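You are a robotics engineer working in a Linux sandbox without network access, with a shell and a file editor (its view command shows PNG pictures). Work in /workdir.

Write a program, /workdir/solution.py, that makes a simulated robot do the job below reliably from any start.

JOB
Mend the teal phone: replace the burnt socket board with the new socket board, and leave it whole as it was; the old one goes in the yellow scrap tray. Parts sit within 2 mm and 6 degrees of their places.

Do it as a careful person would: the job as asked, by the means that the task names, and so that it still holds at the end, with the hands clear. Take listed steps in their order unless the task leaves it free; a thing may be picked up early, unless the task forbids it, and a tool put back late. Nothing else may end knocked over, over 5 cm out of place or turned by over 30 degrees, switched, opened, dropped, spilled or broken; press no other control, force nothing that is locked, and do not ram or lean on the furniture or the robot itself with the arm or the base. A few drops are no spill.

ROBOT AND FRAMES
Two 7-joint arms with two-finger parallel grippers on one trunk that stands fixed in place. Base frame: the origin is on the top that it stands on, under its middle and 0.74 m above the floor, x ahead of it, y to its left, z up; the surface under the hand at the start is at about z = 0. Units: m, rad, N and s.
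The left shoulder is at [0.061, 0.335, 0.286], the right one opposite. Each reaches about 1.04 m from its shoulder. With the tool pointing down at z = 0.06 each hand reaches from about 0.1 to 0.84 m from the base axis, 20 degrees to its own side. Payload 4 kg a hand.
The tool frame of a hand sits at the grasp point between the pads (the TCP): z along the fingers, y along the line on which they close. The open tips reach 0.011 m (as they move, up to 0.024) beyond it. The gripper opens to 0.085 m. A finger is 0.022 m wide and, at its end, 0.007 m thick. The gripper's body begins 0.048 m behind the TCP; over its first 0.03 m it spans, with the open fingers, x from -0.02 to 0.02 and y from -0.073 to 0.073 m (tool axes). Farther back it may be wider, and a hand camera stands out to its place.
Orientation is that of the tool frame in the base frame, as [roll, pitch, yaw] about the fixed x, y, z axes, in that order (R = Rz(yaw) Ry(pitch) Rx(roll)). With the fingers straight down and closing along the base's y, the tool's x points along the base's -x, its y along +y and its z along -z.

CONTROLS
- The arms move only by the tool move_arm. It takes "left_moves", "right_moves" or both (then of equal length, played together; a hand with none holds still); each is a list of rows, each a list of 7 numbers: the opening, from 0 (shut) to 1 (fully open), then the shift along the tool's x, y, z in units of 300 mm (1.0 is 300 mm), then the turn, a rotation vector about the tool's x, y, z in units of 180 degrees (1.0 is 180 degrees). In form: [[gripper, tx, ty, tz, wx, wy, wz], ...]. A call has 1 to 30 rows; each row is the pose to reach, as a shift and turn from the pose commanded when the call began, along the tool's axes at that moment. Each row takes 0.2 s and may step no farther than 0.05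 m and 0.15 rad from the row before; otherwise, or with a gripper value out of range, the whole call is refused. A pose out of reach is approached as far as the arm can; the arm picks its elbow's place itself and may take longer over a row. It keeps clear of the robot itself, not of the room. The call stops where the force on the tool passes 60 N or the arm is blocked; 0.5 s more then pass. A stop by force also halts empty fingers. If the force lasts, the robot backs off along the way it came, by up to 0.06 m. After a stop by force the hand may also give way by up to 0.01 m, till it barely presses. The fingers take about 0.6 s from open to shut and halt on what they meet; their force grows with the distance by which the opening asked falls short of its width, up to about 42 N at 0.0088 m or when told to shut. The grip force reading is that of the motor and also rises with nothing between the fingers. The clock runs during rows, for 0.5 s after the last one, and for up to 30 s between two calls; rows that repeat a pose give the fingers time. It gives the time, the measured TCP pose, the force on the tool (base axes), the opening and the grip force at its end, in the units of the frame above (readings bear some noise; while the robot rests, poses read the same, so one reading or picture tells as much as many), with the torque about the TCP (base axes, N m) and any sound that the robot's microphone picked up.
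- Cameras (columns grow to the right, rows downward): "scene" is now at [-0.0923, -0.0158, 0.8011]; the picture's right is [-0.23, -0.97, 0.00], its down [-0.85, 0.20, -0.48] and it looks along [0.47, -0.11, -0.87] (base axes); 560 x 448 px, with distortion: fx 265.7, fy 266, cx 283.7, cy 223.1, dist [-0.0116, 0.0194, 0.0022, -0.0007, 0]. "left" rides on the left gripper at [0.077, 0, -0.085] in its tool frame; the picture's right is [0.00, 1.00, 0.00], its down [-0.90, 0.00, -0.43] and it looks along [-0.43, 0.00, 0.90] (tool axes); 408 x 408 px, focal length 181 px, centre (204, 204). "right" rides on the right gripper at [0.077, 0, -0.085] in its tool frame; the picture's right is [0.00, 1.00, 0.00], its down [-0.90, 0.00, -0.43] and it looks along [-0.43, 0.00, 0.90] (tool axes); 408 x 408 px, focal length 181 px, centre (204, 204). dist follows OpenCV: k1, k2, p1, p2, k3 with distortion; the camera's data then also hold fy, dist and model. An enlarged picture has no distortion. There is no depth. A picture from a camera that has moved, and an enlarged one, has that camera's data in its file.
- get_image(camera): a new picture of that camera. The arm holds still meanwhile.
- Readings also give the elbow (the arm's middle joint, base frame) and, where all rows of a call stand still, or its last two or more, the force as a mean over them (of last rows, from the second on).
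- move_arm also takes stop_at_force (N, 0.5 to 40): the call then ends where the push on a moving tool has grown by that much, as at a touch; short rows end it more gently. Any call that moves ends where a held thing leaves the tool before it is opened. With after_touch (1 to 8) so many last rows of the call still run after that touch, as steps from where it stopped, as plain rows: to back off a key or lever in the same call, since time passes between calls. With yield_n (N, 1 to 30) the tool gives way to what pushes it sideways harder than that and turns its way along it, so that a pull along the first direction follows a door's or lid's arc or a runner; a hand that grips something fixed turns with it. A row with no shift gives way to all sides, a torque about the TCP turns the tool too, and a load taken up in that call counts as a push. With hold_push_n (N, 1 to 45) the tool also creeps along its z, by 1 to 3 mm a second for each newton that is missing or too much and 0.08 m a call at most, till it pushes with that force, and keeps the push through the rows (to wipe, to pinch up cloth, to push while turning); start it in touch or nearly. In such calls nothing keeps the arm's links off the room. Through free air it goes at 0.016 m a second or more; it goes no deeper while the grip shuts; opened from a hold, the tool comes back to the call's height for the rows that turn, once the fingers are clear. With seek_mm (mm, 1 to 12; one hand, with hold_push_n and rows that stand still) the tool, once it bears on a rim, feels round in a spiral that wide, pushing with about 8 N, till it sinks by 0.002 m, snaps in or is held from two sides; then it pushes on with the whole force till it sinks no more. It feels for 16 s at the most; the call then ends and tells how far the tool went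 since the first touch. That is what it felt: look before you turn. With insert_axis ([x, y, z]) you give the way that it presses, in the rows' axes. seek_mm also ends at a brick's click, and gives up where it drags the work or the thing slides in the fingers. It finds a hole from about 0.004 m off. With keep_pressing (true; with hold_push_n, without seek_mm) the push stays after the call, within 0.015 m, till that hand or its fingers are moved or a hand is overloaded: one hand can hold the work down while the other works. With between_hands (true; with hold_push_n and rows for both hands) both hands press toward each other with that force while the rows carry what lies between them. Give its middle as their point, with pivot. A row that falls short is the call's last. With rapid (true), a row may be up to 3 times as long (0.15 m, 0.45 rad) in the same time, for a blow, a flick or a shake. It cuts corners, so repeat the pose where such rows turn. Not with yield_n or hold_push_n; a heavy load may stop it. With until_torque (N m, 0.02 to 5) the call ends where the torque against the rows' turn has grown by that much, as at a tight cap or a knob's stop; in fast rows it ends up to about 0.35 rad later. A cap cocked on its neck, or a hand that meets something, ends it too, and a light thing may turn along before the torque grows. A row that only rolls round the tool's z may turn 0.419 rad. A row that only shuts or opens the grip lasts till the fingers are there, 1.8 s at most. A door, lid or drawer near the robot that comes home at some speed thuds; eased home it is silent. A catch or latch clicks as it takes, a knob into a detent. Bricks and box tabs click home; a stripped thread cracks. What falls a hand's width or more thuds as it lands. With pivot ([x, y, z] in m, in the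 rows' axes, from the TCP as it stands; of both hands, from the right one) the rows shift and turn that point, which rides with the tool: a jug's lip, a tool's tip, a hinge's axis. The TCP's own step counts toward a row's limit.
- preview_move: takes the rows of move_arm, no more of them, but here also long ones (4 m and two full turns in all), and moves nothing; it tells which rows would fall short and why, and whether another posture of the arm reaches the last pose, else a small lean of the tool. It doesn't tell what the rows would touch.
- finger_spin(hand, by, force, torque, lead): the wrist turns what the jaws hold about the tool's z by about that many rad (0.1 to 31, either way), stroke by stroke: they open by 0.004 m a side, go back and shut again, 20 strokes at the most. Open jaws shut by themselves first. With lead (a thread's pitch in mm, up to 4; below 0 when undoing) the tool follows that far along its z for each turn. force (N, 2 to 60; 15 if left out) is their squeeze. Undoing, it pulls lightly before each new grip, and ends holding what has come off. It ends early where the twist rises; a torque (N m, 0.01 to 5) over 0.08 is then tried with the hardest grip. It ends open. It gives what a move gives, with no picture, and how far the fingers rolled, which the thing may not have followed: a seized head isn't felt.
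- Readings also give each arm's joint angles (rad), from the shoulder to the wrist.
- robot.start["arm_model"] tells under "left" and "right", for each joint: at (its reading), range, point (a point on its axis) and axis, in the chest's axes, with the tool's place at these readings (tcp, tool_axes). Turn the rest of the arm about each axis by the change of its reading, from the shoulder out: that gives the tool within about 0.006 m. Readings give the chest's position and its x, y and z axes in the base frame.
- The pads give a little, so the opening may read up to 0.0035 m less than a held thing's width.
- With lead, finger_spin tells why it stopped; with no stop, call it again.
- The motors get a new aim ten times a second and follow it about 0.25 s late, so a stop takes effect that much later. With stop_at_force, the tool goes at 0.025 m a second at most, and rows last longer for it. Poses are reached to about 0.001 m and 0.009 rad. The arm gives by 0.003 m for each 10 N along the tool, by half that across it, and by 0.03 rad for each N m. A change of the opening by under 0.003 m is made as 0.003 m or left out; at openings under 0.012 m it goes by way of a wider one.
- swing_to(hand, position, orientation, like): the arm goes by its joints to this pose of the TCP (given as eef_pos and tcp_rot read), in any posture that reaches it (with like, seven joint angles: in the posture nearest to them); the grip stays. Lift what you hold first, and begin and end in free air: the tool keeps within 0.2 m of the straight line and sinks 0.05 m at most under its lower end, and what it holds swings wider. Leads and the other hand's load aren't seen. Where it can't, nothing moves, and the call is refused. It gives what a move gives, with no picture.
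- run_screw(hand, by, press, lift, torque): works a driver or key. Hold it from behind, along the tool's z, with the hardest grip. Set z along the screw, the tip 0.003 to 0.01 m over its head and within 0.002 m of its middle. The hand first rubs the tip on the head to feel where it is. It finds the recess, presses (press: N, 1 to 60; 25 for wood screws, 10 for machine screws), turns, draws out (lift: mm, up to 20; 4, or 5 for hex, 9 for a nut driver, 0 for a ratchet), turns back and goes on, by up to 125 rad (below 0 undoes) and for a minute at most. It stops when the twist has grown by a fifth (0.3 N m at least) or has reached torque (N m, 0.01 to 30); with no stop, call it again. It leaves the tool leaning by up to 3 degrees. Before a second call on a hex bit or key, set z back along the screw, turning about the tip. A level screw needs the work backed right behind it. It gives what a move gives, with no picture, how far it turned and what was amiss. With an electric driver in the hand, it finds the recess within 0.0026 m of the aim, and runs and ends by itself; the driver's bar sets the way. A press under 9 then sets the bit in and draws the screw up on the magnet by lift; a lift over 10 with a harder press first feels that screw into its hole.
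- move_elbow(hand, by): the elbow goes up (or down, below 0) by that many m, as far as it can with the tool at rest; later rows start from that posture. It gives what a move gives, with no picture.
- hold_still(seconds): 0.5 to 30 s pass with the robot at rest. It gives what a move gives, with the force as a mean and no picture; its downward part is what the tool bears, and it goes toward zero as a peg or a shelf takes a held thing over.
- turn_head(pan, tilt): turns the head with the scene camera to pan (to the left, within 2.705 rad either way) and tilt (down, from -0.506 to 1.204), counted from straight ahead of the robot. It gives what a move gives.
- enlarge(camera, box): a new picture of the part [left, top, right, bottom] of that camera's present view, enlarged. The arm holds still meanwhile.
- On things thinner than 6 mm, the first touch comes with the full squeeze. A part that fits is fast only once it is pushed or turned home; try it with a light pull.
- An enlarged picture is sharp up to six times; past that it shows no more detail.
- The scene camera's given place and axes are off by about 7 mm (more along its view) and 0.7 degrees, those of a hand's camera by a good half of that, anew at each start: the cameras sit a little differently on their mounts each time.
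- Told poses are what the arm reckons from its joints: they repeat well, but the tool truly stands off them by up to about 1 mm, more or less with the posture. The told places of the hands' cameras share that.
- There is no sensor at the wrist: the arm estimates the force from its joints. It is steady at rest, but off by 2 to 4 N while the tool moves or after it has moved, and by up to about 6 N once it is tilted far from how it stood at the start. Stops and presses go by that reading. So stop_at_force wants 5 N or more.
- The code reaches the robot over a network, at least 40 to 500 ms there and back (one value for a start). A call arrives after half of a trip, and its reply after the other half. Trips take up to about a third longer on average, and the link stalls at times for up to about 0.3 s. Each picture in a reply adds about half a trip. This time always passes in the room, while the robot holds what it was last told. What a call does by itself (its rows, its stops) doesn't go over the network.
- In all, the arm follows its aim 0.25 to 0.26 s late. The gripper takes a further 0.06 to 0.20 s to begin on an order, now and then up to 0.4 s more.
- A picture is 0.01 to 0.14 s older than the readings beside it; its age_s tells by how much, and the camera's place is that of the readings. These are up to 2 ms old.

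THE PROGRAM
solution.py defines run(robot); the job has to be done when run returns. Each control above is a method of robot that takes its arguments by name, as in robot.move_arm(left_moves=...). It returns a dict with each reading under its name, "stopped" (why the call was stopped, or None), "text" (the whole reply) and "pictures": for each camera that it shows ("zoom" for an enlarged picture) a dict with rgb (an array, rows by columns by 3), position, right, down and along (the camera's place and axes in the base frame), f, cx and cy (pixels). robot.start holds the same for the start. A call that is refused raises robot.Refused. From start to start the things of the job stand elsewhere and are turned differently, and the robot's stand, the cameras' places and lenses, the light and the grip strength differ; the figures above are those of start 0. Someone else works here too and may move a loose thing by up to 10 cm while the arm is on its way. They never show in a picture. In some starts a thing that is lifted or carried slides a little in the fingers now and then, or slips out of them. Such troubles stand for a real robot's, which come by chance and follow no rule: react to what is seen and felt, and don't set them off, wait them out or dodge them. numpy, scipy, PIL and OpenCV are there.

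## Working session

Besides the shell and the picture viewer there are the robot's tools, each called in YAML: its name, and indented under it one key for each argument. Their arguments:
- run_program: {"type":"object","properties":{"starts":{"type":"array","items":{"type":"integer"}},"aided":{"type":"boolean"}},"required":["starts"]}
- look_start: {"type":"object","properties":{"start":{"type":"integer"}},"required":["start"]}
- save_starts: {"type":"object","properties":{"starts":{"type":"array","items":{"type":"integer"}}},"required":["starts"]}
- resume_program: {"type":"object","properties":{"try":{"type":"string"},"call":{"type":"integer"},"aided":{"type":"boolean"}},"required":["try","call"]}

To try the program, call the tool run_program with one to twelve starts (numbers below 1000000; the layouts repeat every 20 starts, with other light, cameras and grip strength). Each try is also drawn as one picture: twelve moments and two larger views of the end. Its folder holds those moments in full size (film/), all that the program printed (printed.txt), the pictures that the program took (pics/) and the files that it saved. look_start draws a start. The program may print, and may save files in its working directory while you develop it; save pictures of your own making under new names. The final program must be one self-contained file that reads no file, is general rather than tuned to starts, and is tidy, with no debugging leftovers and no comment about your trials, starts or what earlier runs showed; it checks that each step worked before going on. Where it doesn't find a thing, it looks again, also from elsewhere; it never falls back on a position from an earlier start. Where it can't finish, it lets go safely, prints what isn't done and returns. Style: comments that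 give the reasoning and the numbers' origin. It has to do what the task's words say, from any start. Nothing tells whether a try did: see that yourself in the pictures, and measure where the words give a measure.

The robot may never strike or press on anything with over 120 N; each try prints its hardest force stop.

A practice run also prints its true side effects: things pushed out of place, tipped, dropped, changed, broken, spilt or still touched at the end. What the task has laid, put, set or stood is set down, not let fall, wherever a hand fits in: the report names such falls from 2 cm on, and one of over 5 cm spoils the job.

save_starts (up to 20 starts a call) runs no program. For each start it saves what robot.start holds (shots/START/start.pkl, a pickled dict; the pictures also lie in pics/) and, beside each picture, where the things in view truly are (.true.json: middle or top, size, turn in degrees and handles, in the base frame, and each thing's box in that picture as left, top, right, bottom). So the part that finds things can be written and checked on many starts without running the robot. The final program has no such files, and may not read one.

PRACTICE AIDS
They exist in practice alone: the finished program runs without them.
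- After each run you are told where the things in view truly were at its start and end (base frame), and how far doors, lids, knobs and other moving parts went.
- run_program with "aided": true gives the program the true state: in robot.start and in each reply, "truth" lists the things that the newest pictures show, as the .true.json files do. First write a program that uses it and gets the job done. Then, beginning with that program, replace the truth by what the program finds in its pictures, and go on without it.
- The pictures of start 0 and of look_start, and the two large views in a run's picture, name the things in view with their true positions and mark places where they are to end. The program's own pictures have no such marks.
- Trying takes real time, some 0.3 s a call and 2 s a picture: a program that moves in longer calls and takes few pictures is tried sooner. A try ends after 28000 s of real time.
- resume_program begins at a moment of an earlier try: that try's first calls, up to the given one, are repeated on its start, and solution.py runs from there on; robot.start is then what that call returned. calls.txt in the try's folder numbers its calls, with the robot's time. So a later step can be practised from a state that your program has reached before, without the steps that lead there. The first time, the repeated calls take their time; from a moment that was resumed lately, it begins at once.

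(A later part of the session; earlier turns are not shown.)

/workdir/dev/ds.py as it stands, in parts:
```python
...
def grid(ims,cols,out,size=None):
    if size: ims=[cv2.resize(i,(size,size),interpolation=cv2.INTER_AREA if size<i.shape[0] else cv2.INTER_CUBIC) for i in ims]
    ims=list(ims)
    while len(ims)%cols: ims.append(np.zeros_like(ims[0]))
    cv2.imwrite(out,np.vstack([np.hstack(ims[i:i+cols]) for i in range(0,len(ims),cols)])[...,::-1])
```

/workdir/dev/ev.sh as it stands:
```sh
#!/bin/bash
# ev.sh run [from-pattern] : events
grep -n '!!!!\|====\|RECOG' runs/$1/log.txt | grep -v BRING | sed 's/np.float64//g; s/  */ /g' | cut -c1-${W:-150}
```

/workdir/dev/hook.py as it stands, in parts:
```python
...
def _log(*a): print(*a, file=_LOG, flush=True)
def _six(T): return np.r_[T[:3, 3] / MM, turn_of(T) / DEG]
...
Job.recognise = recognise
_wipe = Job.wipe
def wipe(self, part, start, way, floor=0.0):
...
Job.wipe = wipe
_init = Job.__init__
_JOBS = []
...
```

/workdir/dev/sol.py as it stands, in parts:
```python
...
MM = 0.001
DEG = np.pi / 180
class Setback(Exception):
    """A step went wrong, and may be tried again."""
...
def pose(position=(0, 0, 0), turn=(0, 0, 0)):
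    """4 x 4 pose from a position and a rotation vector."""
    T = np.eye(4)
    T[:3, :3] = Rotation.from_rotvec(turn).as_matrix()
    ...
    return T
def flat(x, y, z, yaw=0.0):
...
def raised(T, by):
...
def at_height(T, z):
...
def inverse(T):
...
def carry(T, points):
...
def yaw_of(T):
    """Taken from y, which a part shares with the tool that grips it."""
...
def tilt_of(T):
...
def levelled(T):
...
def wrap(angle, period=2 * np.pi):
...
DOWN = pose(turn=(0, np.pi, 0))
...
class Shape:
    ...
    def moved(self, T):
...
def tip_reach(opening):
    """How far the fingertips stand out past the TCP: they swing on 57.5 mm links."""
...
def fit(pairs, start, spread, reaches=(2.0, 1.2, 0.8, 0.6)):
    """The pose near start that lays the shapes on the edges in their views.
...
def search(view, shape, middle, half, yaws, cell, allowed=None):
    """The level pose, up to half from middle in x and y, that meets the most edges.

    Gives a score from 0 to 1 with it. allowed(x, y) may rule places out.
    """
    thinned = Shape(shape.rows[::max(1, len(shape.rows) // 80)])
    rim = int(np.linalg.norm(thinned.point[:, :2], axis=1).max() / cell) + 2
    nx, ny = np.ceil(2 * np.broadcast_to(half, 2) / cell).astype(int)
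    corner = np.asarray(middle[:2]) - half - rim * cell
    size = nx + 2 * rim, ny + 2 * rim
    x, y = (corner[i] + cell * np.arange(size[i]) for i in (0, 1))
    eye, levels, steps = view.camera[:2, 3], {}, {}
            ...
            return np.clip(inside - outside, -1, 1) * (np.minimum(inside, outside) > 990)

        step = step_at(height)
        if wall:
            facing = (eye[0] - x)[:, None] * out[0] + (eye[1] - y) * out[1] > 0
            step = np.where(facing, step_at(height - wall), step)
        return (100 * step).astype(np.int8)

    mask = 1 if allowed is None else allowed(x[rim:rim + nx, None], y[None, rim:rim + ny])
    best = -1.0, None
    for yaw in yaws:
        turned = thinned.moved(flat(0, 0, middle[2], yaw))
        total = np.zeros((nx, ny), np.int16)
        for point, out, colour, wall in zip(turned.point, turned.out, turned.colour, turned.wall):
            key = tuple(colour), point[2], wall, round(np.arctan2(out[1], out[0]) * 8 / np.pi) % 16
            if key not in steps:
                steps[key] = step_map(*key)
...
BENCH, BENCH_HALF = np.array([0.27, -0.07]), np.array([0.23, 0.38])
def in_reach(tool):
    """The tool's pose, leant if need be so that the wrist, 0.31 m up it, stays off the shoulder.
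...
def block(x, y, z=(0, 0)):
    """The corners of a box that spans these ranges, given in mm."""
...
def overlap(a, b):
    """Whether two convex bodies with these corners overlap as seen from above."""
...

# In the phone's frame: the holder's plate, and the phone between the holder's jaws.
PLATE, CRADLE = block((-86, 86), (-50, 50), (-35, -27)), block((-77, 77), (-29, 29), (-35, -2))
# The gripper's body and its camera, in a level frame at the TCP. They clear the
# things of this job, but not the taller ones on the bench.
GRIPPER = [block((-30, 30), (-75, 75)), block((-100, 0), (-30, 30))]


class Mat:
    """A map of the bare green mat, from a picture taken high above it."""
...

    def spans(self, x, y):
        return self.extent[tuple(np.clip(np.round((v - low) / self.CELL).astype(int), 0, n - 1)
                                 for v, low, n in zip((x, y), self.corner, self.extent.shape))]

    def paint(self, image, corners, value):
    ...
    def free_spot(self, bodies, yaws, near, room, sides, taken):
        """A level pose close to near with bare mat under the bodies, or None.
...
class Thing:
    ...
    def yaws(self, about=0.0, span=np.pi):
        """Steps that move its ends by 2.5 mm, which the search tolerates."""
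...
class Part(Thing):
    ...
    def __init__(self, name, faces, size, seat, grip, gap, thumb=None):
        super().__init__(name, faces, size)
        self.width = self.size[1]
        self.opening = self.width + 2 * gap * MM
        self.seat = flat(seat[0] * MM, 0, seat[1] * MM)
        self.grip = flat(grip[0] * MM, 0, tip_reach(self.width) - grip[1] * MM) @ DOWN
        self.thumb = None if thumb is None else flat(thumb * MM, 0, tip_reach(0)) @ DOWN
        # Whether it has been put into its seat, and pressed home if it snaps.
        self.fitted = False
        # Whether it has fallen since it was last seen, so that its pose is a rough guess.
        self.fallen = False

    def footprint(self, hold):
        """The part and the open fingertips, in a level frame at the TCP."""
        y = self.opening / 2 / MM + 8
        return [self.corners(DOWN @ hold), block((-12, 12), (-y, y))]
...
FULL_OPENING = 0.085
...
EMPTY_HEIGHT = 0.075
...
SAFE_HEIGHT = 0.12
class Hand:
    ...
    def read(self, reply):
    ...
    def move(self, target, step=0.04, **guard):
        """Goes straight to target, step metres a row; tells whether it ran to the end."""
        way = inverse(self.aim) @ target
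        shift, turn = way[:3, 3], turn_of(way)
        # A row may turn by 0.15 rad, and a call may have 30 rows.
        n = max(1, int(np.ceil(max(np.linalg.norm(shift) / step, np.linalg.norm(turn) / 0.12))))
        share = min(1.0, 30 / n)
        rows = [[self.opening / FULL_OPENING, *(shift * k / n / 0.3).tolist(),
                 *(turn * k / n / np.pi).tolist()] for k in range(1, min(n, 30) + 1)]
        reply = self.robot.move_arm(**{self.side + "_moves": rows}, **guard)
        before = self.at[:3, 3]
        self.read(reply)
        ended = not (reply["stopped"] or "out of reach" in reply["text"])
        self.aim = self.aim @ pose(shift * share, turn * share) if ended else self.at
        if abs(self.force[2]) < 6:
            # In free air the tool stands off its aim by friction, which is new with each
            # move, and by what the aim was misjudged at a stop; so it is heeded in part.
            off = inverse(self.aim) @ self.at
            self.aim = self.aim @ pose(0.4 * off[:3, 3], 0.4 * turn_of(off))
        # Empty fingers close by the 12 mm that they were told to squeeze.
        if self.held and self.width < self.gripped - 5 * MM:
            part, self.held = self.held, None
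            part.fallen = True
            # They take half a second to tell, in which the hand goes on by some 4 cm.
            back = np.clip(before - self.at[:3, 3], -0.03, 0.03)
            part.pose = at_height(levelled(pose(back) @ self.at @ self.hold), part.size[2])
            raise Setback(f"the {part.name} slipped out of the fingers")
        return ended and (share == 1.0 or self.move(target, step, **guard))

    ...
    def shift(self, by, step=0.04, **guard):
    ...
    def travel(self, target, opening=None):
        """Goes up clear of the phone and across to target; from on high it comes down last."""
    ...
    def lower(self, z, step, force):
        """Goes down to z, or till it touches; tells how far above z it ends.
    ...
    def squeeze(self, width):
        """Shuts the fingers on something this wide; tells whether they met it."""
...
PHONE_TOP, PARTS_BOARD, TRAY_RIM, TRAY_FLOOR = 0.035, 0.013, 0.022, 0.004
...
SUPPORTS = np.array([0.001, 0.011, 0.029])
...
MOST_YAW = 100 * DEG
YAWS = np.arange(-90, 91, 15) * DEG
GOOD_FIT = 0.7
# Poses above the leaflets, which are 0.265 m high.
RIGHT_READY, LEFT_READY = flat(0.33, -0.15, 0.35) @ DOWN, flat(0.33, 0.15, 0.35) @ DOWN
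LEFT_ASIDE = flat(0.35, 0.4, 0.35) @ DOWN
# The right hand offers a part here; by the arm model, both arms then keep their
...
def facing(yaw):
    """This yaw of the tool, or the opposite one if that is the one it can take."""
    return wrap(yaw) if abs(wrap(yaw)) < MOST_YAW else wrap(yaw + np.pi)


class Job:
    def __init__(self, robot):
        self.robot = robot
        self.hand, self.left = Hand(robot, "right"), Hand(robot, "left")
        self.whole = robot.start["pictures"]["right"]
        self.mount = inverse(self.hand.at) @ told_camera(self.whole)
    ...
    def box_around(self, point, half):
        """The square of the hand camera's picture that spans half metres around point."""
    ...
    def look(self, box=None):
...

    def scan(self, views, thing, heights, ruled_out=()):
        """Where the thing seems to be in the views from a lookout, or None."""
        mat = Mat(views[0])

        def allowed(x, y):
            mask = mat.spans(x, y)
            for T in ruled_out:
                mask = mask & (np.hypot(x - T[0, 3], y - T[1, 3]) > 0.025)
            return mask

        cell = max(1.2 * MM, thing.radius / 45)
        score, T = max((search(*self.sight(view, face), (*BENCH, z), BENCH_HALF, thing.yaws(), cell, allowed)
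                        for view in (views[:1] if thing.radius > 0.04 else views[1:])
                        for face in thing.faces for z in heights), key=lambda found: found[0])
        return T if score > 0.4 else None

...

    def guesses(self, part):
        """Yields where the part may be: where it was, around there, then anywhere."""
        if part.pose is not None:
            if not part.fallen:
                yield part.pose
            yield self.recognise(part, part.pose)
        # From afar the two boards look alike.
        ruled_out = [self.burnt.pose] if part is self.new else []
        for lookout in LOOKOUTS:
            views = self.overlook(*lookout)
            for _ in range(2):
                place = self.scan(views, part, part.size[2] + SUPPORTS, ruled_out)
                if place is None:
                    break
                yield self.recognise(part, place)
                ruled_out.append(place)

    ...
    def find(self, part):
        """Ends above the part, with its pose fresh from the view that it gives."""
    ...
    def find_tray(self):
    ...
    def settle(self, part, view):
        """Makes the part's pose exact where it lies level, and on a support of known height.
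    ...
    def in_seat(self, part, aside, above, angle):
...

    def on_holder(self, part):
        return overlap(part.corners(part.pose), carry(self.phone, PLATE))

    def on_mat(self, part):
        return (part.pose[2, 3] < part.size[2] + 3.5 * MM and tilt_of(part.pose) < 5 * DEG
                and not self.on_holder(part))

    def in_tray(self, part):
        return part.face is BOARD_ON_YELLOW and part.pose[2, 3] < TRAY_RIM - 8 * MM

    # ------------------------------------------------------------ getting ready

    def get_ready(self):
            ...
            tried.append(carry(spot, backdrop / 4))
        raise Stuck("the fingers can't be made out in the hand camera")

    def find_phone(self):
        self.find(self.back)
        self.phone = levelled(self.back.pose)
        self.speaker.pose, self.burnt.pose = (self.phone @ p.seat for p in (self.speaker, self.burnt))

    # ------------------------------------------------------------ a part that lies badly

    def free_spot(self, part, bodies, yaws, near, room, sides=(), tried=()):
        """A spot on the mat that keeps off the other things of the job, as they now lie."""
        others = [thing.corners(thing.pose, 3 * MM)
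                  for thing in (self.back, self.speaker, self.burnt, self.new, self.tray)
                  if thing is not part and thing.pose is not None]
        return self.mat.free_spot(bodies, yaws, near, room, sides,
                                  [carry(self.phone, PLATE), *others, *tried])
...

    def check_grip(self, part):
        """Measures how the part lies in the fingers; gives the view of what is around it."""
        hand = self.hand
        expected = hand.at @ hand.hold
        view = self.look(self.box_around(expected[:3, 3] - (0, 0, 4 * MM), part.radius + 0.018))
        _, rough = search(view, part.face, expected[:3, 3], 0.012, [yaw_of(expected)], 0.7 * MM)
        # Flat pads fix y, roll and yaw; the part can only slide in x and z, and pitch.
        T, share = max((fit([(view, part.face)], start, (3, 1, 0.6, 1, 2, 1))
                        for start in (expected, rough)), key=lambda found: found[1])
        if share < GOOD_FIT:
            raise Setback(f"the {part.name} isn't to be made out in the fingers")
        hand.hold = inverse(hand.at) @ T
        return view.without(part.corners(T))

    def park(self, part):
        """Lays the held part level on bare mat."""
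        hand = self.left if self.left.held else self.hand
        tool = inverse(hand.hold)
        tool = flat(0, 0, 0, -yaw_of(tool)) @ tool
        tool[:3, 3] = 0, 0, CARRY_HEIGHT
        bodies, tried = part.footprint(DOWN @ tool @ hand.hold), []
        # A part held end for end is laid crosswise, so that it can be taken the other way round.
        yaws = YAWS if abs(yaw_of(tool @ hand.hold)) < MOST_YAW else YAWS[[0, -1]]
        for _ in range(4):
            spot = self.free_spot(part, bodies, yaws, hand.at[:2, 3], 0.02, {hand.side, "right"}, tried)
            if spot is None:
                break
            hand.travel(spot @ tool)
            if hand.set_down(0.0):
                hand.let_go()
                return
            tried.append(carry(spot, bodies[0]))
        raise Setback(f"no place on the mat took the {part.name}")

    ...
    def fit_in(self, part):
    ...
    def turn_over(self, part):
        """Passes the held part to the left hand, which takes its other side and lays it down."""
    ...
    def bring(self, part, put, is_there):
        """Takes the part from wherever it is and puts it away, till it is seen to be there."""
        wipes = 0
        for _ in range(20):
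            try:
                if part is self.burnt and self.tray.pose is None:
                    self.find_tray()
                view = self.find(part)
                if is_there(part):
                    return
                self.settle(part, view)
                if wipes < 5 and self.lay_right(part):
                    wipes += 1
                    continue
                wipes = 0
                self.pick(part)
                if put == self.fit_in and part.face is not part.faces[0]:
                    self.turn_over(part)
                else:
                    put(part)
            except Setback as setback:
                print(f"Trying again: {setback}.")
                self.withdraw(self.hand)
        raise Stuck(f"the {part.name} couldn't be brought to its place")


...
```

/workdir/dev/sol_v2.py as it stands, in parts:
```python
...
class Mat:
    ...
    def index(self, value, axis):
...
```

```bash
cd /workdir; cat dev/pv.py dev/pd.py dev/lv.py dev/o1.py; for r in 028_start1 028_start3; do echo == $r; W=170 bash dev/ev.sh $r | head -50; done
```

```text
"""pv.py out.png run cols size n1 n2 ... : montage of the views with these call numbers"""
import sys,pickle,cv2,numpy as np
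out,run,cols,size=sys.argv[1],sys.argv[2],int(sys.argv[3]),int(sys.argv[4])
P={p['n']:p for p in pickle.load(open(f'runs/{run}/views.pkl','rb'))}
ims=[]
for n in sys.argv[5:]:
    p=P[int(n)]; im=cv2.resize(p['rgb'],(size,size),interpolation=cv2.INTER_CUBIC)[...,::-1].copy()
    cv2.putText(im,f"{n} {p['who'][:22]}",(4,14),0,0.45,(0,255,255),1); ims.append(im)
while len(ims)%cols: ims.append(np.zeros_like(ims[0]))
cv2.imwrite(out,np.vstack([np.hstack(ims[i:i+cols]) for i in range(0,len(ims),cols)]))
"""pd.py out run... : first recognise view after each drop"""
import sys,pickle,cv2,re,numpy as np
ims=[];S=int(sys.argv[2]);cols=1320//S
for run in sys.argv[3:]:
    P={p['n']:p for p in pickle.load(open(f'runs/{run}/views.pkl','rb'))}
    L=open(f'runs/{run}/log.txt').read().split('\n')
    for i,l in enumerate(L):
        if 'slipped out' in l:
            for m in L[i:]:
                if ' PIC ' in m:
                    n=int(m.split()[0]); im=cv2.resize(np.clip(P[n]['rgb']*1.25,0,255).astype(np.uint8),(S,S),interpolation=cv2.INTER_AREA)[...,::-1].copy()
                    cv2.putText(im,f"{run[9:]}/{n} {l[9:16]}",(4,14),0,0.45,(0,255,255),1); ims.append(im); break
while len(ims)%cols: ims.append(np.zeros_like(ims[0]))
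cv2.imwrite(sys.argv[1],np.vstack([np.hstack(ims[i:i+cols]) for i in range(0,len(ims),cols)]))
import pickle,sys
from sol import *
import sol
np.set_printoptions(precision=2,suppress=True,linewidth=200)
def six(T): return np.r_[T[:3,3]/MM,turn_of(T)/DEG]
def load(run):
    out={}
    for p in pickle.load(open(f'runs/{run}/views.pkl','rb')):
        v=View.__new__(View); v.rgb=p['rgb'].astype(np.float32); v.camera=p['camera']; v.f=p['f']; v.centre=p['centre']; v.clear=p['clear'].astype(np.float32); v.p=p
        out[p['n']]=v
    return out
def overlay(v,pairs,k=2,gain=1.0):
    im=cv2.resize(np.clip(v.rgb*gain,0,255).astype(np.uint8),None,fx=k,fy=k,interpolation=cv2.INTER_CUBIC)[...,::-1].copy()
    for shape,T in pairs:
        pts,pix,nor,off,h,sc=v.edges(shape,T,1*MM)
        for p,hh in zip(pix,h):
            c=(128,128,128) if np.isnan(hh) else (0,255,0) if hh>0.25 else (0,0,255)
            cv2.circle(im,tuple(np.round((p+0.5)*k-0.5).astype(int).tolist()),1,c,-1)
    return im
def rect(v,T,x,y,z=0.0,k=8,gain=1.0,grid=5):
    """top view in frame T; x down, y right (mm ranges)"""
    xs=np.arange(x[0],x[1],1/k); ys=np.arange(y[0],y[1],1/k)
    P=np.stack(np.broadcast_arrays(xs[:,None],ys[None,:],z),-1)*MM
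    im=np.clip(sample(v.rgb,v.project(carry(T,P)))*gain,0,255).astype(np.uint8)[...,::-1].copy()
    for a in range(int(np.ceil(x[0]/grid))*grid,int(x[1]),grid):
        i=int((a-x[0])*k); cv2.line(im,(0,i),(8,i),(0,255,255),1); cv2.putText(im,str(a),(10,i+4),0,0.35,(0,255,255),1)
    for a in range(int(np.ceil(y[0]/grid))*grid,int(y[1]),grid):
        j=int((a-y[0])*k); cv2.line(im,(j,0),(j,8),(0,255,255),1); cv2.putText(im,str(a),(j-8,20),0,0.35,(0,255,255),1)
    return im
def hcat(ims):
    h=max(i.shape[0] for i in ims); return np.hstack([np.pad(i,((0,h-i.shape[0]),(0,4),(0,0))) for i in ims])
# offline: recognise on the dropped parts (low views) and parking spots
from lv import *
import time
class R: start=pickle.load(open('shots/0/start.pkl','rb'))
for s in (6,8,10,12,14,18):
    V=load(f'021_start{s}')
    for n,name,t in pickle.load(open(f'runs/021_start{s}/truths.pkl','rb')):
        j=Job(R); j.phone=V[n].p['phone']; j.travel=lambda *a:None; j.look=lambda b:V[n]; j.box_around=lambda *a:None
        part={p.name:p for p in (j.back,j.speaker,j.burnt,j.new)}[name]
        c=np.array(t['centre']); t0=time.time()
        T=j.recognise(part,flat(c[0]+0.01,c[1]-0.01,0.003))
        if T is None: print(s,n,name,'NONE',t['tilt']); continue
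        part.pose=T
        m=carry(T,(0,0,-part.size[2]/2))
        print(s,n,name,'face',part.faces.index(part.face),'err',(m-c)/MM,'tilt %.0f/%d'%(tilt_of(T)/DEG,t['tilt']),'yaw err %.0f'%(wrap(yaw_of(T)-np.radians(t['yaw']+90),np.pi)/DEG),'holder',j.on_holder(part),'%.1fs'%(time.time()-t0))
== 028_start1
85:==== DROP phone back at [ 0.27 -0.04 0.07] [280.1 -65. 65.5] [([0.273, -0.083, 0.02], -89.0, 36)]
86:!!!! the phone back slipped out of the fingers
108: RECOG phone back 0 [273.48 -85.72 23.12 36.57 0.15 0.96]
109: RECOG phone back 0 [273.48 -85.72 23.12 36.57 0.15 0.96]
121:!!!! WIPE phone back [273.76 -85.78 22.92 36.18 -0.01 0.92] start [273.72 -44.87] way [ 0.04 -40. ] 0.0371309521876711
146: RECOG phone back 0 [272.65 -96.69 20.26 28.71 -0.06 0.03]
158:!!!! WIPE phone back [273.06 -96.66 20.39 28.51 -0.03 0.04] start [273.05 -82.87] way [ 0.02 -20. ] 0.0
185: RECOG phone back 0 [272.96 -96.5 20.11 28.42 -0.14 -0.03]
197:!!!! WIPE phone back [272.86 -96.71 20.67 28.49 -0.04 -0.07] start [272.85 -82.87] way [ 0.02 -20. ] 0.0
224: RECOG phone back 0 [273. -96.76 20.36 28.62 -0.13 -0.08]
236:!!!! WIPE phone back [273.11 -96.86 20.48 28.47 -0.09 -0.08] start [273.09 -82.87] way [ 0.02 -20. ] 0.0
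263: RECOG phone back 0 [273.2 -96.7 20.18 28.43 -0.16 -0.08]
275:!!!! WIPE phone back [273.17 -96.76 20.24 28.41 -0.08 -0.13] start [273.15 -82.87] way [ 0.02 -20. ] 0.0
302: RECOG phone back 0 [272.96 -96.98 20.04 28.4 -0.21 -0.08]
377:==== DROP loudspeaker at [ 0.23 -0.04 0.07] [202.1 -39.8 65.5] [([0.155, -0.042, 0.003], -88.0, 180)]
378:!!!! the loudspeaker slipped out of the fingers
393: RECOG loudspeaker 0 None
438: RECOG loudspeaker 1 [155.72 -42.23 5.69 -0.22 1.38 2.08]
482:==== DROP burnt board at [ 0.22 -0.04 0.07] [220. -45.3 65.7] [([0.174, -0.043, 0.002], -87.0, 175)]
483:!!!! the burnt board slipped out of the fingers
501: RECOG burnt board 1 [217.65 -39.39 -5.87 1.12 3.72 179.2 ]
513:!!!! WIPE burnt board [218.63 -40.2 1.61 7.03 0.32 179.82] start [182.58 -40.28] way [-20. -0.05] 0.0
531:!!!! WIPE burnt board [219.59 -39.76 3.86 0. -0. 179.62] start [182.58 -39.85] way [-20. -0.05] 0.0
548:!!!! WIPE burnt board [219.48 -40.02 2.48 6.3 0.12 179.75] start [182.58 -40.11] way [-20. -0.05] 0.0
565:!!!! WIPE burnt board [219.91 -40.09 2.62 7.1 0.32 179.86] start [182.58 -40.18] way [-20. -0.05] 0.0
582:!!!! WIPE burnt board [ 219.94 -39.86 2.41 -6.5 0.05 -179.8 ] start [182.58 -39.95] way [-20. -0.05] 0.0
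600:!!!! the fingers didn't get down to the burnt board
613:!!!! WIPE burnt board [218.07 -39.93 2.29 7.89 0.4 179.64] start [182.58 -40.02] way [-20. -0.05] 0.0
630:!!!! WIPE burnt board [ 220.21 -40.12 2.45 -6.29 0.58 -179.6 ] start [182.58 -40.21] way [-20. -0.05] 0.0
647:!!!! WIPE burnt board [219.63 -39.93 2.59 6.91 -0.17 179.81] start [182.58 -40.02] way [-20. -0.05] 0.0
664:!!!! WIPE burnt board [219.8 -40.04 2.58 8.5 0.31 179.64] start [182.58 -40.13] way [-20. -0.05] 0.0
682:!!!! WIPE burnt board [ 218.94 -40.02 3.85 -0. -0. -179.85] start [182.58 -40.11] way [-20. -0.05] 0.0
700:!!!! the fingers didn't get down to the burnt board
713:!!!! WIPE burnt board [217.9 -39.98 2.22 8.76 0.46 179.57] start [182.58 -40.07] way [-20. -0.05] 0.0
731:!!!! WIPE burnt board [ 218.84 -40.08 3.86 -0. -0. -179.84] start [182.58 -40.16] way [-20. -0.05] 0.0
748:!!!! WIPE burnt board [219.67 -40.05 2.34 6.95 -0.01 179.75] start [182.58 -40.14] way [-20. -0.05] 0.0
766:!!!! WIPE burnt board [218.63 -40. 3.86 0. 0. 179.82] start [182.58 -40.08] way [-20. -0.05] 0.0
783:!!!! WIPE burnt board [ 219.91 -39.95 2.47 -6.62 0.07 -179.8 ] start [182.58 -40.03] way [-20. -0.05] 0.0
801:!!!! the fingers didn't get down to the burnt board
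814:!!!! WIPE burnt board [218.03 -39.97 2.33 7.71 0.76 179.53] start [182.58 -40.06] way [-20. -0.05] 0.0
820:!!!! the burnt board couldn't be brought to its place
== 028_start3
85:==== DROP phone back at [ 0.27 -0.04 0.07] [ 291.8 -130. 65.8] [([0.293, -0.13, 0.004], -89.0, 0)]
86:!!!! the phone back slipped out of the fingers
107: RECOG phone back 0 [ 292.33 -130.27 7.67 -0.91 1.13 1.62]
108: RECOG phone back 0 [ 292.33 -130.27 7.67 -0.91 1.13 1.62]
152:==== DROP loudspeaker at [ 0.15 -0.04 0.07] [151.9 -35.8 50.3] [([0.15, -0.036, 0.003], -91.0, 0)]
153:!!!! the loudspeaker slipped out of the fingers
169: RECOG loudspeaker 0 [148.77 -35.69 6.46 0.31 -0.16 -0.52]
213:==== DROP burnt board at [ 0.22 -0.04 0.07] [211.9 -56.7 66.3] [([0.201, -0.095, 0.008], -89.0, 18)]
214:!!!! the burnt board slipped out of the fingers
232: RECOG burnt board 1 [215.94 -40.61 -6.77 -1.42 3.44 179.48]
245:!!!! WIPE burnt board [ 216.69 -40.63 2.67 -0. 0. -179.86] start [182.77 -40.68] way [-20. -0.03] 0.0
263:!!!! WIPE burnt board [218.26 -40.83 2.66 0. 0. 179.66] start [182.77 -40.87] way [-20. -0.03] 0.0
281:!!!! WIPE burnt board [218. -40.56 2.66 0. -0. 179.91] start [182.77 -40.61] way [-20. -0.03] 0.0
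299:!!!! WIPE burnt board [ 218. -40.7 2.68 0. 0. -179.93] start [182.77 -40.75] way [-20. -0.03] 0.0
317:!!!! WIPE burnt board [ 217.94 -40.7 2.67 -0. 0. -179.78] start [182.77 -40.75] way [-20. -0.03] 0.0
336:!!!! the fingers didn't get down to the burnt board
350:!!!! WIPE burnt board [216.47 -40.68 2.64 0. -0. 179.79] start [182.77 -40.73] way [-20. -0.03] 0.0
368:!!!! WIPE burnt board [218.24 -40.79 2.64 0. 0. 179.89] start [182.77 -40.84] way [-20. -0.03] 0.0
386:!!!! WIPE burnt board [ 218.07 -40.65 2.66 -0. 0. -180. ] start [182.77 -40.7 ] way [-20. -0.03] 0.0
404:!!!! WIPE burnt board [217.89 -40.71 2.65 0. 0. 179.83] start [182.77 -40.76] way [-20. -0.03] 0.0
422:!!!! WIPE burnt board [ 218.02 -40.75 2.66 -0. 0. -179.8 ] start [182.77 -40.8 ] way [-20. -0.03] 0.0
441:!!!! the fingers didn't get down to the burnt board
455:!!!! WIPE burnt board [ 216.23 -40.73 2.62 -0.01 0. -179.96] start [182.77 -40.77] way [-20. -0.03] 0.0
473:!!!! WIPE burnt board [218.57 -40.52 2.66 0. -0. 179.88] start [182.77 -40.57] way [-20. -0.03] 0.0
491:!!!! WIPE burnt board [218.15 -40.78 2.67 0. -0. 179.93] start [182.77 -40.83] way [-20. -0.03] 0.0
509:!!!! WIPE burnt board [217.85 -40.33 2.64 0. 0. 179.87] start [182.77 -40.37] way [-20. -0.03] 0.0
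527:!!!! WIPE burnt board [ 218.13 -40.74 2.68 0. 0. -179.84] start [182.77 -40.79] way [-20. -0.03] 0.0
546:!!!! the fingers didn't get down to the burnt board
560:!!!! WIPE burnt board [ 216.4 -40.5 2.61 -0.01 0. -179.88] start [182.77 -40.55] way [-20. -0.03] 0.0
566:!!!! the burnt board couldn't be brought to its place
```

View /workdir/start0/pics/000_scene.png

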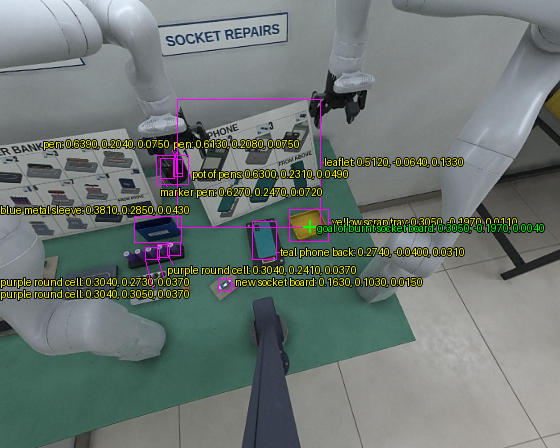

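```bash
cd /workdir; export PYTHONPATH=dev:$PYTHONPATH; python dev/pd.py /tmp/pd.png 220 028_start1 028_start2 028_start3 028_start4 028_start8 028_start10; grep -h '==== DROP' runs/028_start{1,2,3,4,8,10}/log.txt | sed 's/np.float64//g; s/  */ /g' | cut -c10-140; grep -n PIC runs/028_start1/log.txt | head -12
```

```text
 phone back at [ 0.27 -0.04 0.07] [280.1 -65. 65.5] [([0.273, -0.083, 0.02], -89.0, 36)]
 loudspeaker at [ 0.23 -0.04 0.07] [202.1 -39.8 65.5] [([0.155, -0.042, 0.003], -88.0, 180)]
 burnt board at [ 0.22 -0.04 0.07] [220. -45.3 65.7] [([0.174, -0.043, 0.002], -87.0, 175)]
 phone back at [ 0.33 -0.14 0.07] [ 325. -114.1 65.9] [([0.314, -0.089, 0.018], -88.0, 31)]
 loudspeaker at [ 0.28 -0.14 0.07] [240.2 -52.6 65.4] [([0.246, -0.057, 0.011], -89.0, 159)]
 burnt board at [ 0.27 -0.14 0.07] [ 312. -221.6 66.3] [([0.312, -0.222, 0.002], -87.0, 0)]
 new board at [ 0.27 -0.14 0.05] [ 273.1 -139.8 52.1] [([0.273, -0.14, 0.03], -91.0, 0)]
 loudspeaker at [0.21 0. 0.07] [214.4 -1.1 67.8] [([0.213, -0.001, 0.003], -90.0, 180)]
 phone back at [ 0.29 -0.02 0.07] [307.9 -73.1 65.8] [([0.301, -0.058, 0.008], -83.0, 7)]
 phone back at [ 0.27 -0.04 0.07] [ 291.8 -130. 65.8] [([0.293, -0.13, 0.004], -89.0, 0)]
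 loudspeaker at [ 0.15 -0.04 0.07] [151.9 -35.8 50.3] [([0.15, -0.036, 0.003], -91.0, 0)]
 burnt board at [ 0.22 -0.04 0.07] [211.9 -56.7 66.3] [([0.201, -0.095, 0.008], -89.0, 18)]
 phone back at [ 0.27 -0.04 0.07] [273.5 68.7 66.4] [([0.276, 0.069, 0.004], -93.0, 0)]
 loudspeaker at [ 0.23 -0.04 0.07] [184.2 -40.5 66. ] [([0.17, -0.039, 0.003], -92.0, 0)]
 burnt board at [ 0.22 -0.04 0.07] [222.8 -43. 65.6] [([0.206, -0.044, 0.028], -81.0, 14)]
 new board at [0.13 0.07 0.07] [186.6 2.4 66.4] [([0.144, 0.008, 0.002], -70.0, 180)]
 loudspeaker at [ 0.17 -0.04 0.04] [171.9 -39.9 58.3] [([0.17, -0.041, 0.003], -88.0, 0)]
 phone back at [0.28 0.07 0.03] [274.6 68.8 42.8] [([0.275, 0.07, 0.004], -93.0, 0)]
 phone back at [ 0.32 -0.09 0.07] [ 323.9 -148.4 65.8] [([0.322, -0.156, 0.009], -92.0, 10)]
 loudspeaker at [ 0.28 -0.09 0.07] [260.4 -51.7 66. ] [([0.251, -0.032, 0.009], -72.0, 14)]
 burnt board at [ 0.27 -0.09 0.07] [235.8 -93.4 66. ] [([0.222, -0.095, 0.002], -70.0, 180)]
 phone back at [ 0.33 -0.04 0.07] [324.6 -58.6 66.1] [([0.323, -0.082, 0.02], -89.0, 36)]
 loudspeaker at [ 0.28 -0.04 0.05] [284. -40.2 61.4] [([0.282, -0.04, 0.031], -91.0, 0)]
 burnt board at [ 0.27 -0.04 0.07] [197.6 1.5 66. ] [([0.22, -0.022, 0.014], -15.0, 142)]
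7:7 PIC get_ready<run<run None
12:9 PIC overlook<map_bench<run None
16:10 PIC overlook<map_bench<run [0, 0, 228, 228]
20:11 PIC overlook<map_bench<run [180, 0, 408, 228]
34:16 PIC calibrate<run<run [119, 173, 289, 343]
39:18 PIC calibrate<run<run [134, 188, 274, 328]
44:20 PIC calibrate<run<run [148, 202, 260, 314]
51:23 PIC spot<find<find_phone [97, 117, 311, 331]
60:25 PIC spot<find<bring [96, 117, 312, 333]
72:30 PIC check_grip<check_grip<pick [78, 118, 332, 372]
89:38 PIC recognise<recognise<guesses [92, 82, 314, 304]
99:40 PIC recognise<recognise<recognise [85, 79, 323, 317]
```

View /tmp/pd.png

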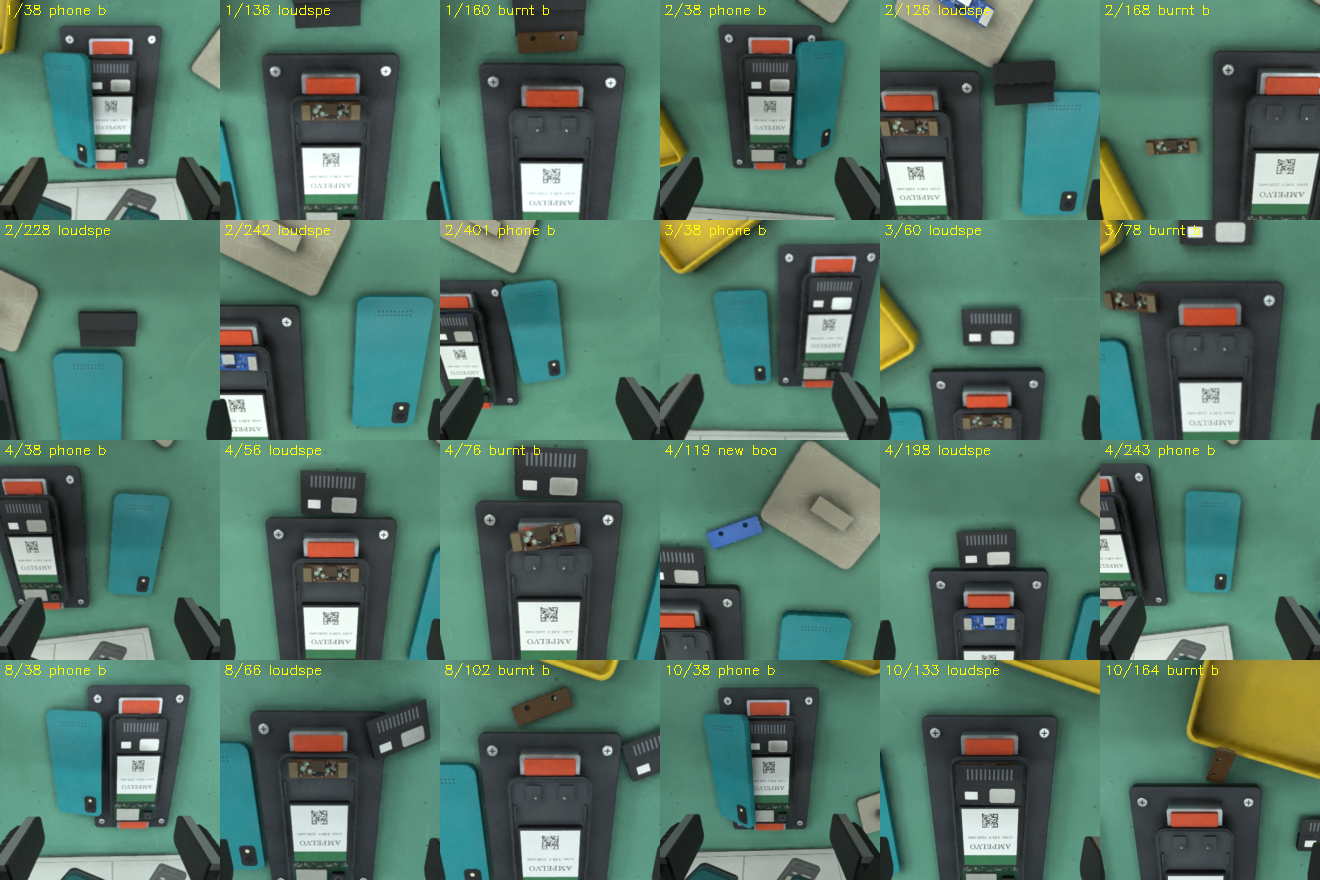

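```bash
cd /workdir; cp dev/sol.py dev/sol_v4.py; python - <<'EOF'
import re
s=open('dev/sol.py').read()
def rep(a,b,n=1):
    global s
    assert s.count(a)==n,(s.count(a),a)
    s=s.replace(a,b)
def between(a,b,new):
    global s
    i=s.index(a); j=s.index(b,i)
    s=s[:i]+new+s[j:]

rep('''# In the phone's frame: the holder's plate, and the phone between the holder's jaws.
PLATE, CRADLE = block((-86, 86), (-50, 50), (-35, -27)), block((-77, 77), (-29, 29), (-35, -2))
# The gripper's body and its camera, in a level frame at the TCP. They clear the
# things of this job, but not the taller ones on the bench.
GRIPPER = [block((-30, 30), (-75, 75)), block((-100, 0), (-30, 30))]
''','''def grid(corners, n):
    """Points all over the underside of the box with these corners, n to a side."""
    low, high = corners.min(0), corners.max(0)
    return np.array(list(itertools.product(*np.linspace(low, high, n).T[:2], low[2:])))


# In the phone's frame: the holder's plate, and the open phone between the holder's jaws.
PLATE, CRADLE = block((-86, 86), (-50, 50), (-35, -27)), block((-77, 77), (-29, 29), (-35, -5))
# The gripper's body and its camera, in a level frame at the TCP. They clear the
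# things of this job, but not the taller ones on the bench.
GRIPPER = [block((-30, 30), (-75, 75), (48, 48)), block((-100, 0), (-30, 30), (65, 65))]


def gripper_points(opening):
    """Points on what of the gripper would touch first, in the tool's frame.

    A finger is 7 mm thick at its rounded tip, 13 mm at the pad's root and 30 mm at its joint.
    """
    tip = [(x, y, z) for x, z in ((-11, 5), (-6, 0), (0, 0), (6, 0), (11, 5)) for y in (0, 7)]
    root = [(x, y, z) for x in (-11, 0, 11) for y, z in ((13, 30), (30, 45))]
    finger = np.array(tip + root) * MM + (0, opening / 2, -tip_reach(opening))
    return carry(DOWN, np.vstack([finger, finger * (1, -1, 1), *(grid(body, 5) for body in GRIPPER)]))
''')
rep('''    def spans(self, x, y):
        return self.extent[tuple(np.clip(np.round((v - low) / self.CELL).astype(int), 0, n - 1)
                                 for v, low, n in zip((x, y), self.corner, self.extent.shape))]
''','''    def cells(self, x, y):
        return tuple(np.clip(np.round((v - low) / self.CELL).astype(int), 0, n - 1)
                     for v, low, n in zip((x, y), self.corner, self.covered.shape))
''')
rep('''        self.opening = self.width + 2 * gap * MM
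''','''        self.gap = gap * MM
        self.opening = self.width + 2 * self.gap
''')
rep('''        self.fallen = False

    def footprint''','''        self.fallen = False
        # How many grips have failed since it was last moved.
        self.misses = 0

    def footprint''')
rep('''            # They take half a second to tell, in which the hand goes on by some 4 cm.
            back = np.clip(before - self.at[:3, 3], -0.03, 0.03)
''','''            # The hand goes on by some 4 cm before that tells, and the part flies on by half of it.
            back = np.clip(before - self.at[:3, 3], -0.02, 0.02)
''')
between('''    def scan(self, views''','''    def guesses(''','''    def in_phone(self, x, y, z):
        """Whether these places lie deep in the cradle, whose red pad looks like a board there."""
        if self.phone is None:
            return np.zeros(np.broadcast(x, y).shape, bool)
        along, across = (row[0] * x + row[1] * y + row[3] for row in inverse(self.phone)[:2])
        return (abs(along) < CRADLE[:, 0].max()) & (abs(across) < CRADLE[:, 1].max()) & (z < 0.022)

    def scan(self, views, thing, heights, ruled_out=()):
        """Where the thing seems to be in the views from a lookout, or None."""
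        mat = Mat(views[0])

        def allowed(x, y, z):
            mask = mat.extent[mat.cells(x, y)] & ~self.in_phone(x, y, z)
            for T in ruled_out:
                mask = mask & (np.hypot(x - T[0, 3], y - T[1, 3]) > 0.025)
            return mask

        cell = max(1.2 * MM, thing.radius / 45)
        score, T = max((search(*self.sight(view, face), (*BENCH, z), BENCH_HALF, thing.yaws(), cell, allowed)
                        for view in (views[:1] if thing.radius > 0.04 else views[1:])
                        for face in thing.faces for z in heights), key=lambda found: found[0])
        return T if score > 0.4 else None

    def recognise(self, part, near, again=True):
        """Looks for the part around a place, whichever way up and however tilted; or None."""
        self.hand.travel(in_reach(flat(*near[:2, 3], SAFE_HEIGHT) @ DOWN), FULL_OPENING)
        view = self.look(self.box_around(near[:3, 3], part.radius + BOUNCE))
        best = 0.0, None, part.face
        for face, z in itertools.product(part.faces, part.size[2] + SUPPORTS):
            sight = self.sight(view, face)
            score, rough = search(*sight, (*near[:2, 3], z), BOUNCE, part.yaws(), max(MM, part.radius / 45),
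                                  lambda *place: ~self.in_phone(*place))
            if score < 0.3:
                continue
            for tilt in [(0, 0, 0), (0.3, 0, 0), (-0.3, 0, 0), (0, 0.3, 0), (0, -0.3, 0)]:
                T, share = fit([sight], rough @ pose(turn=tilt), (5, 5, 5, 12, 12, 8),
                               (4, 3, 2, 1.5, 1, 0.8, 0.6))
                # An underside is a bare outline, which the top face has as well.
                merit = share + 0.2 * (face is part.faces[0])
                if share > GOOD_FIT and merit > best[0] and not self.in_phone(*T[:3, 3]):
                    best = merit, T, face
        _, T, part.face = best
        if T is not None and np.linalg.norm(T[:2, 3] - near[:2, 3]) > BOUNCE * 0.6 and again:
            # At the rim of the view, its true face may have been cut off.
            return self.recognise(part, T, again=False)
        return T

''')
rep('''allowed(x, y) may rule places out.''','''allowed(x, y, z) may rule places out.''')
rep('''allowed(x[rim:rim + nx, None], y[None, rim:rim + ny])''','''allowed(x[rim:rim + nx, None], y[None, rim:rim + ny], middle[2])''')
rep('''GOOD_FIT = 0.7
''','''GOOD_FIT = 0.7
# How far from where it slipped a part is looked for at first.
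BOUNCE = 0.08
''')
between('''    def on_holder(self''','''    def in_tray(''','''    def on_mat(self, part):
        return (part.pose[2, 3] < part.size[2] + 3.5 * MM and tilt_of(part.pose) < 5 * DEG
                and not overlap(part.corners(part.pose), carry(self.phone, PLATE)))

    def on_parts_board(self, part):
        return (part is self.new and tilt_of(part.pose) < 3 * DEG
                and abs(part.pose[2, 3] - part.size[2] - PARTS_BOARD) < 2.5 * MM)

''')
between('''    # ------------------------------------------------------------ a part that lies badly''','''    def check_grip(''','''    # ------------------------------------------------------------ finding room

    def others(self, part, margin):
        """The corners of the other things of the job, as they now lie."""
        return [thing.corners(thing.pose, margin)
                for thing in (self.back, self.speaker, self.burnt, self.new, self.tray)
                if thing is not part and thing.pose is not None]

    def relief(self, part):
        """A function that tells how deep points lie in the bench or in anything but this part."""
        heights = np.float32(self.mat.tall) * SAFE_HEIGHT
        bodies = [carry(self.phone, PLATE), carry(self.phone, CRADLE), *self.others(part, 1 * MM)]
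        for corners in sorted(bodies, key=lambda corners: corners[:, 2].max()):
            self.mat.paint(heights, corners, corners[:, 2].max())
        if self.tray.pose is not None:
            self.mat.paint(heights, self.tray.corners(self.tray.pose, -7 * MM), TRAY_FLOOR)
        return lambda points: heights[self.mat.cells(points[..., 0], points[..., 1])] - points[..., 2]

    def grips(self, part):
        """Ways to take the part that leave the gripper room: the tool's pose and the width met.

        The planned one comes first. The others are aside, leant or crosswise.
        """
        planned = [(workable(part.pose @ part.grip), part.width)]
        if self.on_parts_board(part):
            return planned
        makeshift = []
        for turn, (length, width) in ((0, part.size[:2]), (np.pi / 2, part.size[1::-1])):
            for aside, lean in itertools.product((0, -0.25, 0.25, -0.5, 0.5), (0, -20 * DEG, 20 * DEG)):
                tips = part.pose @ flat(0, 0, -part.size[2], turn) @ pose((aside * length, 0, 0), (0, lean, 0))
                if width + 2 * part.gap < FULL_OPENING:
                    tool = workable(tips @ flat(0, 0, tip_reach(width)) @ DOWN)
                    makeshift.append((tilt_of(tool) + abs(aside), tool, width))
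        depth = self.relief(part)
        return [(tool, width)
                for tool, width in planned + [grip[1:] for grip in sorted(makeshift, key=lambda grip: grip[0])]
                if tilt_of(tool) < 35 * DEG
                and all(depth(carry(tool, gripper_points(opening))).max() < GRIP_SLACK
                        for opening in (width, width + 2 * part.gap))]

    def drag(self, part):
        """Draws the part toward more room under the fingertips, which grip it better than the mat."""
        lying = at_height(levelled(part.pose), part.size[2])
        needed = np.vstack([carry(lying, grid(part.corners(np.eye(4), 2 * MM), 9)),
                            carry(workable(lying @ part.grip), gripper_points(part.opening))])
        ways = np.array([flat(0, 0, 0, yaw)[:3, 0] for yaw in np.arange(0, 360, 15) * DEG])
        lengths = np.arange(5, 36, 5) * MM
        # Summed along each way, so that none leads across something else.
        depths = self.relief(part)(needed + ways[:, None, None] * lengths[:, None, None])
        crowding = np.clip(depths - GRIP_SLACK, 0, 0.02).sum(2)
        best = crowding.sum(1).argmin()
        way, length = ways[best], lengths[crowding[best].argmin()] + 5 * MM

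        # Drawn ahead of its middle it trails straight, and a long part is held at two places.
        ahead, across = np.ptp(part.corners(part.pose)[:, :2] @ [[way[0], -way[1]], [way[1], way[0]]], axis=0)
        x, y, _ = part.pose[:3, 3] + way * ahead / 4
        opening = 0.04 if across > 0.09 else 0.0
        hand = self.hand
        hand.travel(workable(flat(x, y, EMPTY_HEIGHT, np.arctan2(-way[1], -way[0])) @ DOWN), opening)
        hand.lower(tip_reach(opening), 2 * MM, 6)
        # Keeping up the push, the hand follows the part down from what it leans on.
        hand.shift(way * length, 2 * MM, hold_push_n=6)
        hand.aim = hand.at
        part.pose = pose(way * length) @ lying

    # ------------------------------------------------------------ handling

    def take(self, part):
        """Picks the part up, or else gives it room; tells whether it is held as planned."""
        planned = workable(part.pose @ part.grip)
        if self.in_seat(part, 5 * MM, 5 * MM, 10 * DEG):
            tool, width = planned, part.width
        else:
            untried = self.grips(part)[part.misses:2]
            if not untried:
                part.misses = 0
                self.drag(part)
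                return False
            tool, width = untried[0]
            part.misses += 1
        as_planned = np.array_equal(tool, planned)
        self.pick(part, tool, width, as_planned)
        return as_planned

    def pick(self, part, tool, width, as_planned):
        hand = self.hand
        hand.travel(at_height(tool, max(EMPTY_HEIGHT, tool[2, 3] + 0.02)), width + 2 * part.gap)
        if not hand.move(raised(tool, 7 * MM), 0.01, stop_at_force=10):
            raise Setback(f"the fingers didn't get down to the {part.name}")
        hand.move(raised(tool, 4 * MM), 2 * MM, stop_at_force=8)
        if hand.lower(tool[2, 3], 2 * MM, 7) > GRIP_SLACK:
            raise Setback(f"the fingers met something above the {part.name}")
        if not hand.squeeze(width):
            raise Setback(f"the fingers missed the {part.name}")
        hand.hold = inverse(hand.at) @ part.pose
        if as_planned:
            self.check_grip(part)
        hand.held, part.fitted, part.misses = part, False, 0
        # The arm gives by 3 mm for 10 N, so 12 mm is a pull of up to 40 N on the catches.
        hand.shift((0, 0, 12 * MM), 1.5 * MM)

''')
rep('''            spot = self.free_spot(part, bodies, yaws, hand.at[:2, 3], 0.02, {hand.side, "right"}, tried)
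''','''            spot = self.mat.free_spot(bodies, yaws, hand.at[:2, 3], 0.02, {hand.side, "right"}, taken)
''')
rep('''        bodies, tried = part.footprint(DOWN @ tool @ hand.hold), []
''','''        bodies = part.footprint(DOWN @ tool @ hand.hold)
        taken = [carry(self.phone, PLATE), *self.others(part, 3 * MM)]
''')
rep('''            tried.append(carry(spot, bodies[0]))
''','''            taken.append(carry(spot, bodies[0]))
''')
rep('''    return wrap(yaw) if abs(wrap(yaw)) < MOST_YAW else wrap(yaw + np.pi)

''','''    return wrap(yaw) if abs(wrap(yaw)) < MOST_YAW else wrap(yaw + np.pi)


def workable(tool):
    """The same grip, with the hand turned and leant as the arm can take it."""
    return in_reach(tool @ pose(turn=(0, 0, facing(yaw_of(tool)) - yaw_of(tool))))

''')
rep('''# How far from where it slipped''','''# Fingertips that stop this much short still hold the thinnest part by half of its edge.
GRIP_SLACK = 1.5 * MM
# How far from where it slipped''')
between('''        wipes = 0
        for _ in range(20):''','''            except Setback as setback:''','''        for _ in range(20):
            try:
                if part is self.burnt and self.tray.pose is None:
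                    self.find_tray()
                view = self.find(part)
                if is_there(part):
                    return
                self.settle(part, view)
                as_planned = self.take(part)
                if not self.hand.held:
                    continue
                if put != self.fit_in:
                    put(part)
                elif not as_planned:
                    self.park(part)
                elif part.face is not part.faces[0]:
                    self.turn_over(part)
                else:
                    self.fit_in(part)
''')
open('dev/sol.py','w').write(s)

h=open('dev/hook.py').read()
i=h.index('_wipe = Job.wipe'); j=h.index('_init = Job.__init__')
h=h[:i]+'''_drag = Job.drag
def drag(self, part):
    p = part.pose; _log('!!!! DRAG', part.name, _six(p)); _drag(self, part); _log('!!!!   by', (part.pose - p)[:2, 3] / MM)
Job.drag = drag
_pick = Job.pick
def pick(self, part, tool, width, as_planned):
    if not as_planned: _log('!!!! MAKESHIFT', part.name, _six(part.pose), 'grip', _six(inverse(part.pose) @ tool @ DOWN).round(), width)
    _pick(self, part, tool, width, as_planned)
Job.pick = pick
'''+h[j:]
open('dev/hook.py','w').write(h)
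EOF
grep -n "CRADLE" dev/sol.py; python -c "import ast;ast.parse(open('dev/sol.py').read())"; python -m pyflakes dev/sol.py 2>&1 | head
```

```text
425:PLATE, CRADLE = block((-86, 86), (-50, 50), (-35, -27)), block((-77, 77), (-29, 29), (-35, -5))
773:            view = view.without(carry(self.phone, np.vstack([PLATE * (1.02, 1.03, 1), CRADLE])))
789:        return (abs(along) < CRADLE[:, 0].max()) & (abs(across) < CRADLE[:, 1].max()) & (z < 0.022)
1003:        bodies = [carry(self.phone, PLATE), carry(self.phone, CRADLE), *self.others(part, 1 * MM)]
python3.13: No module named pyflakes
```

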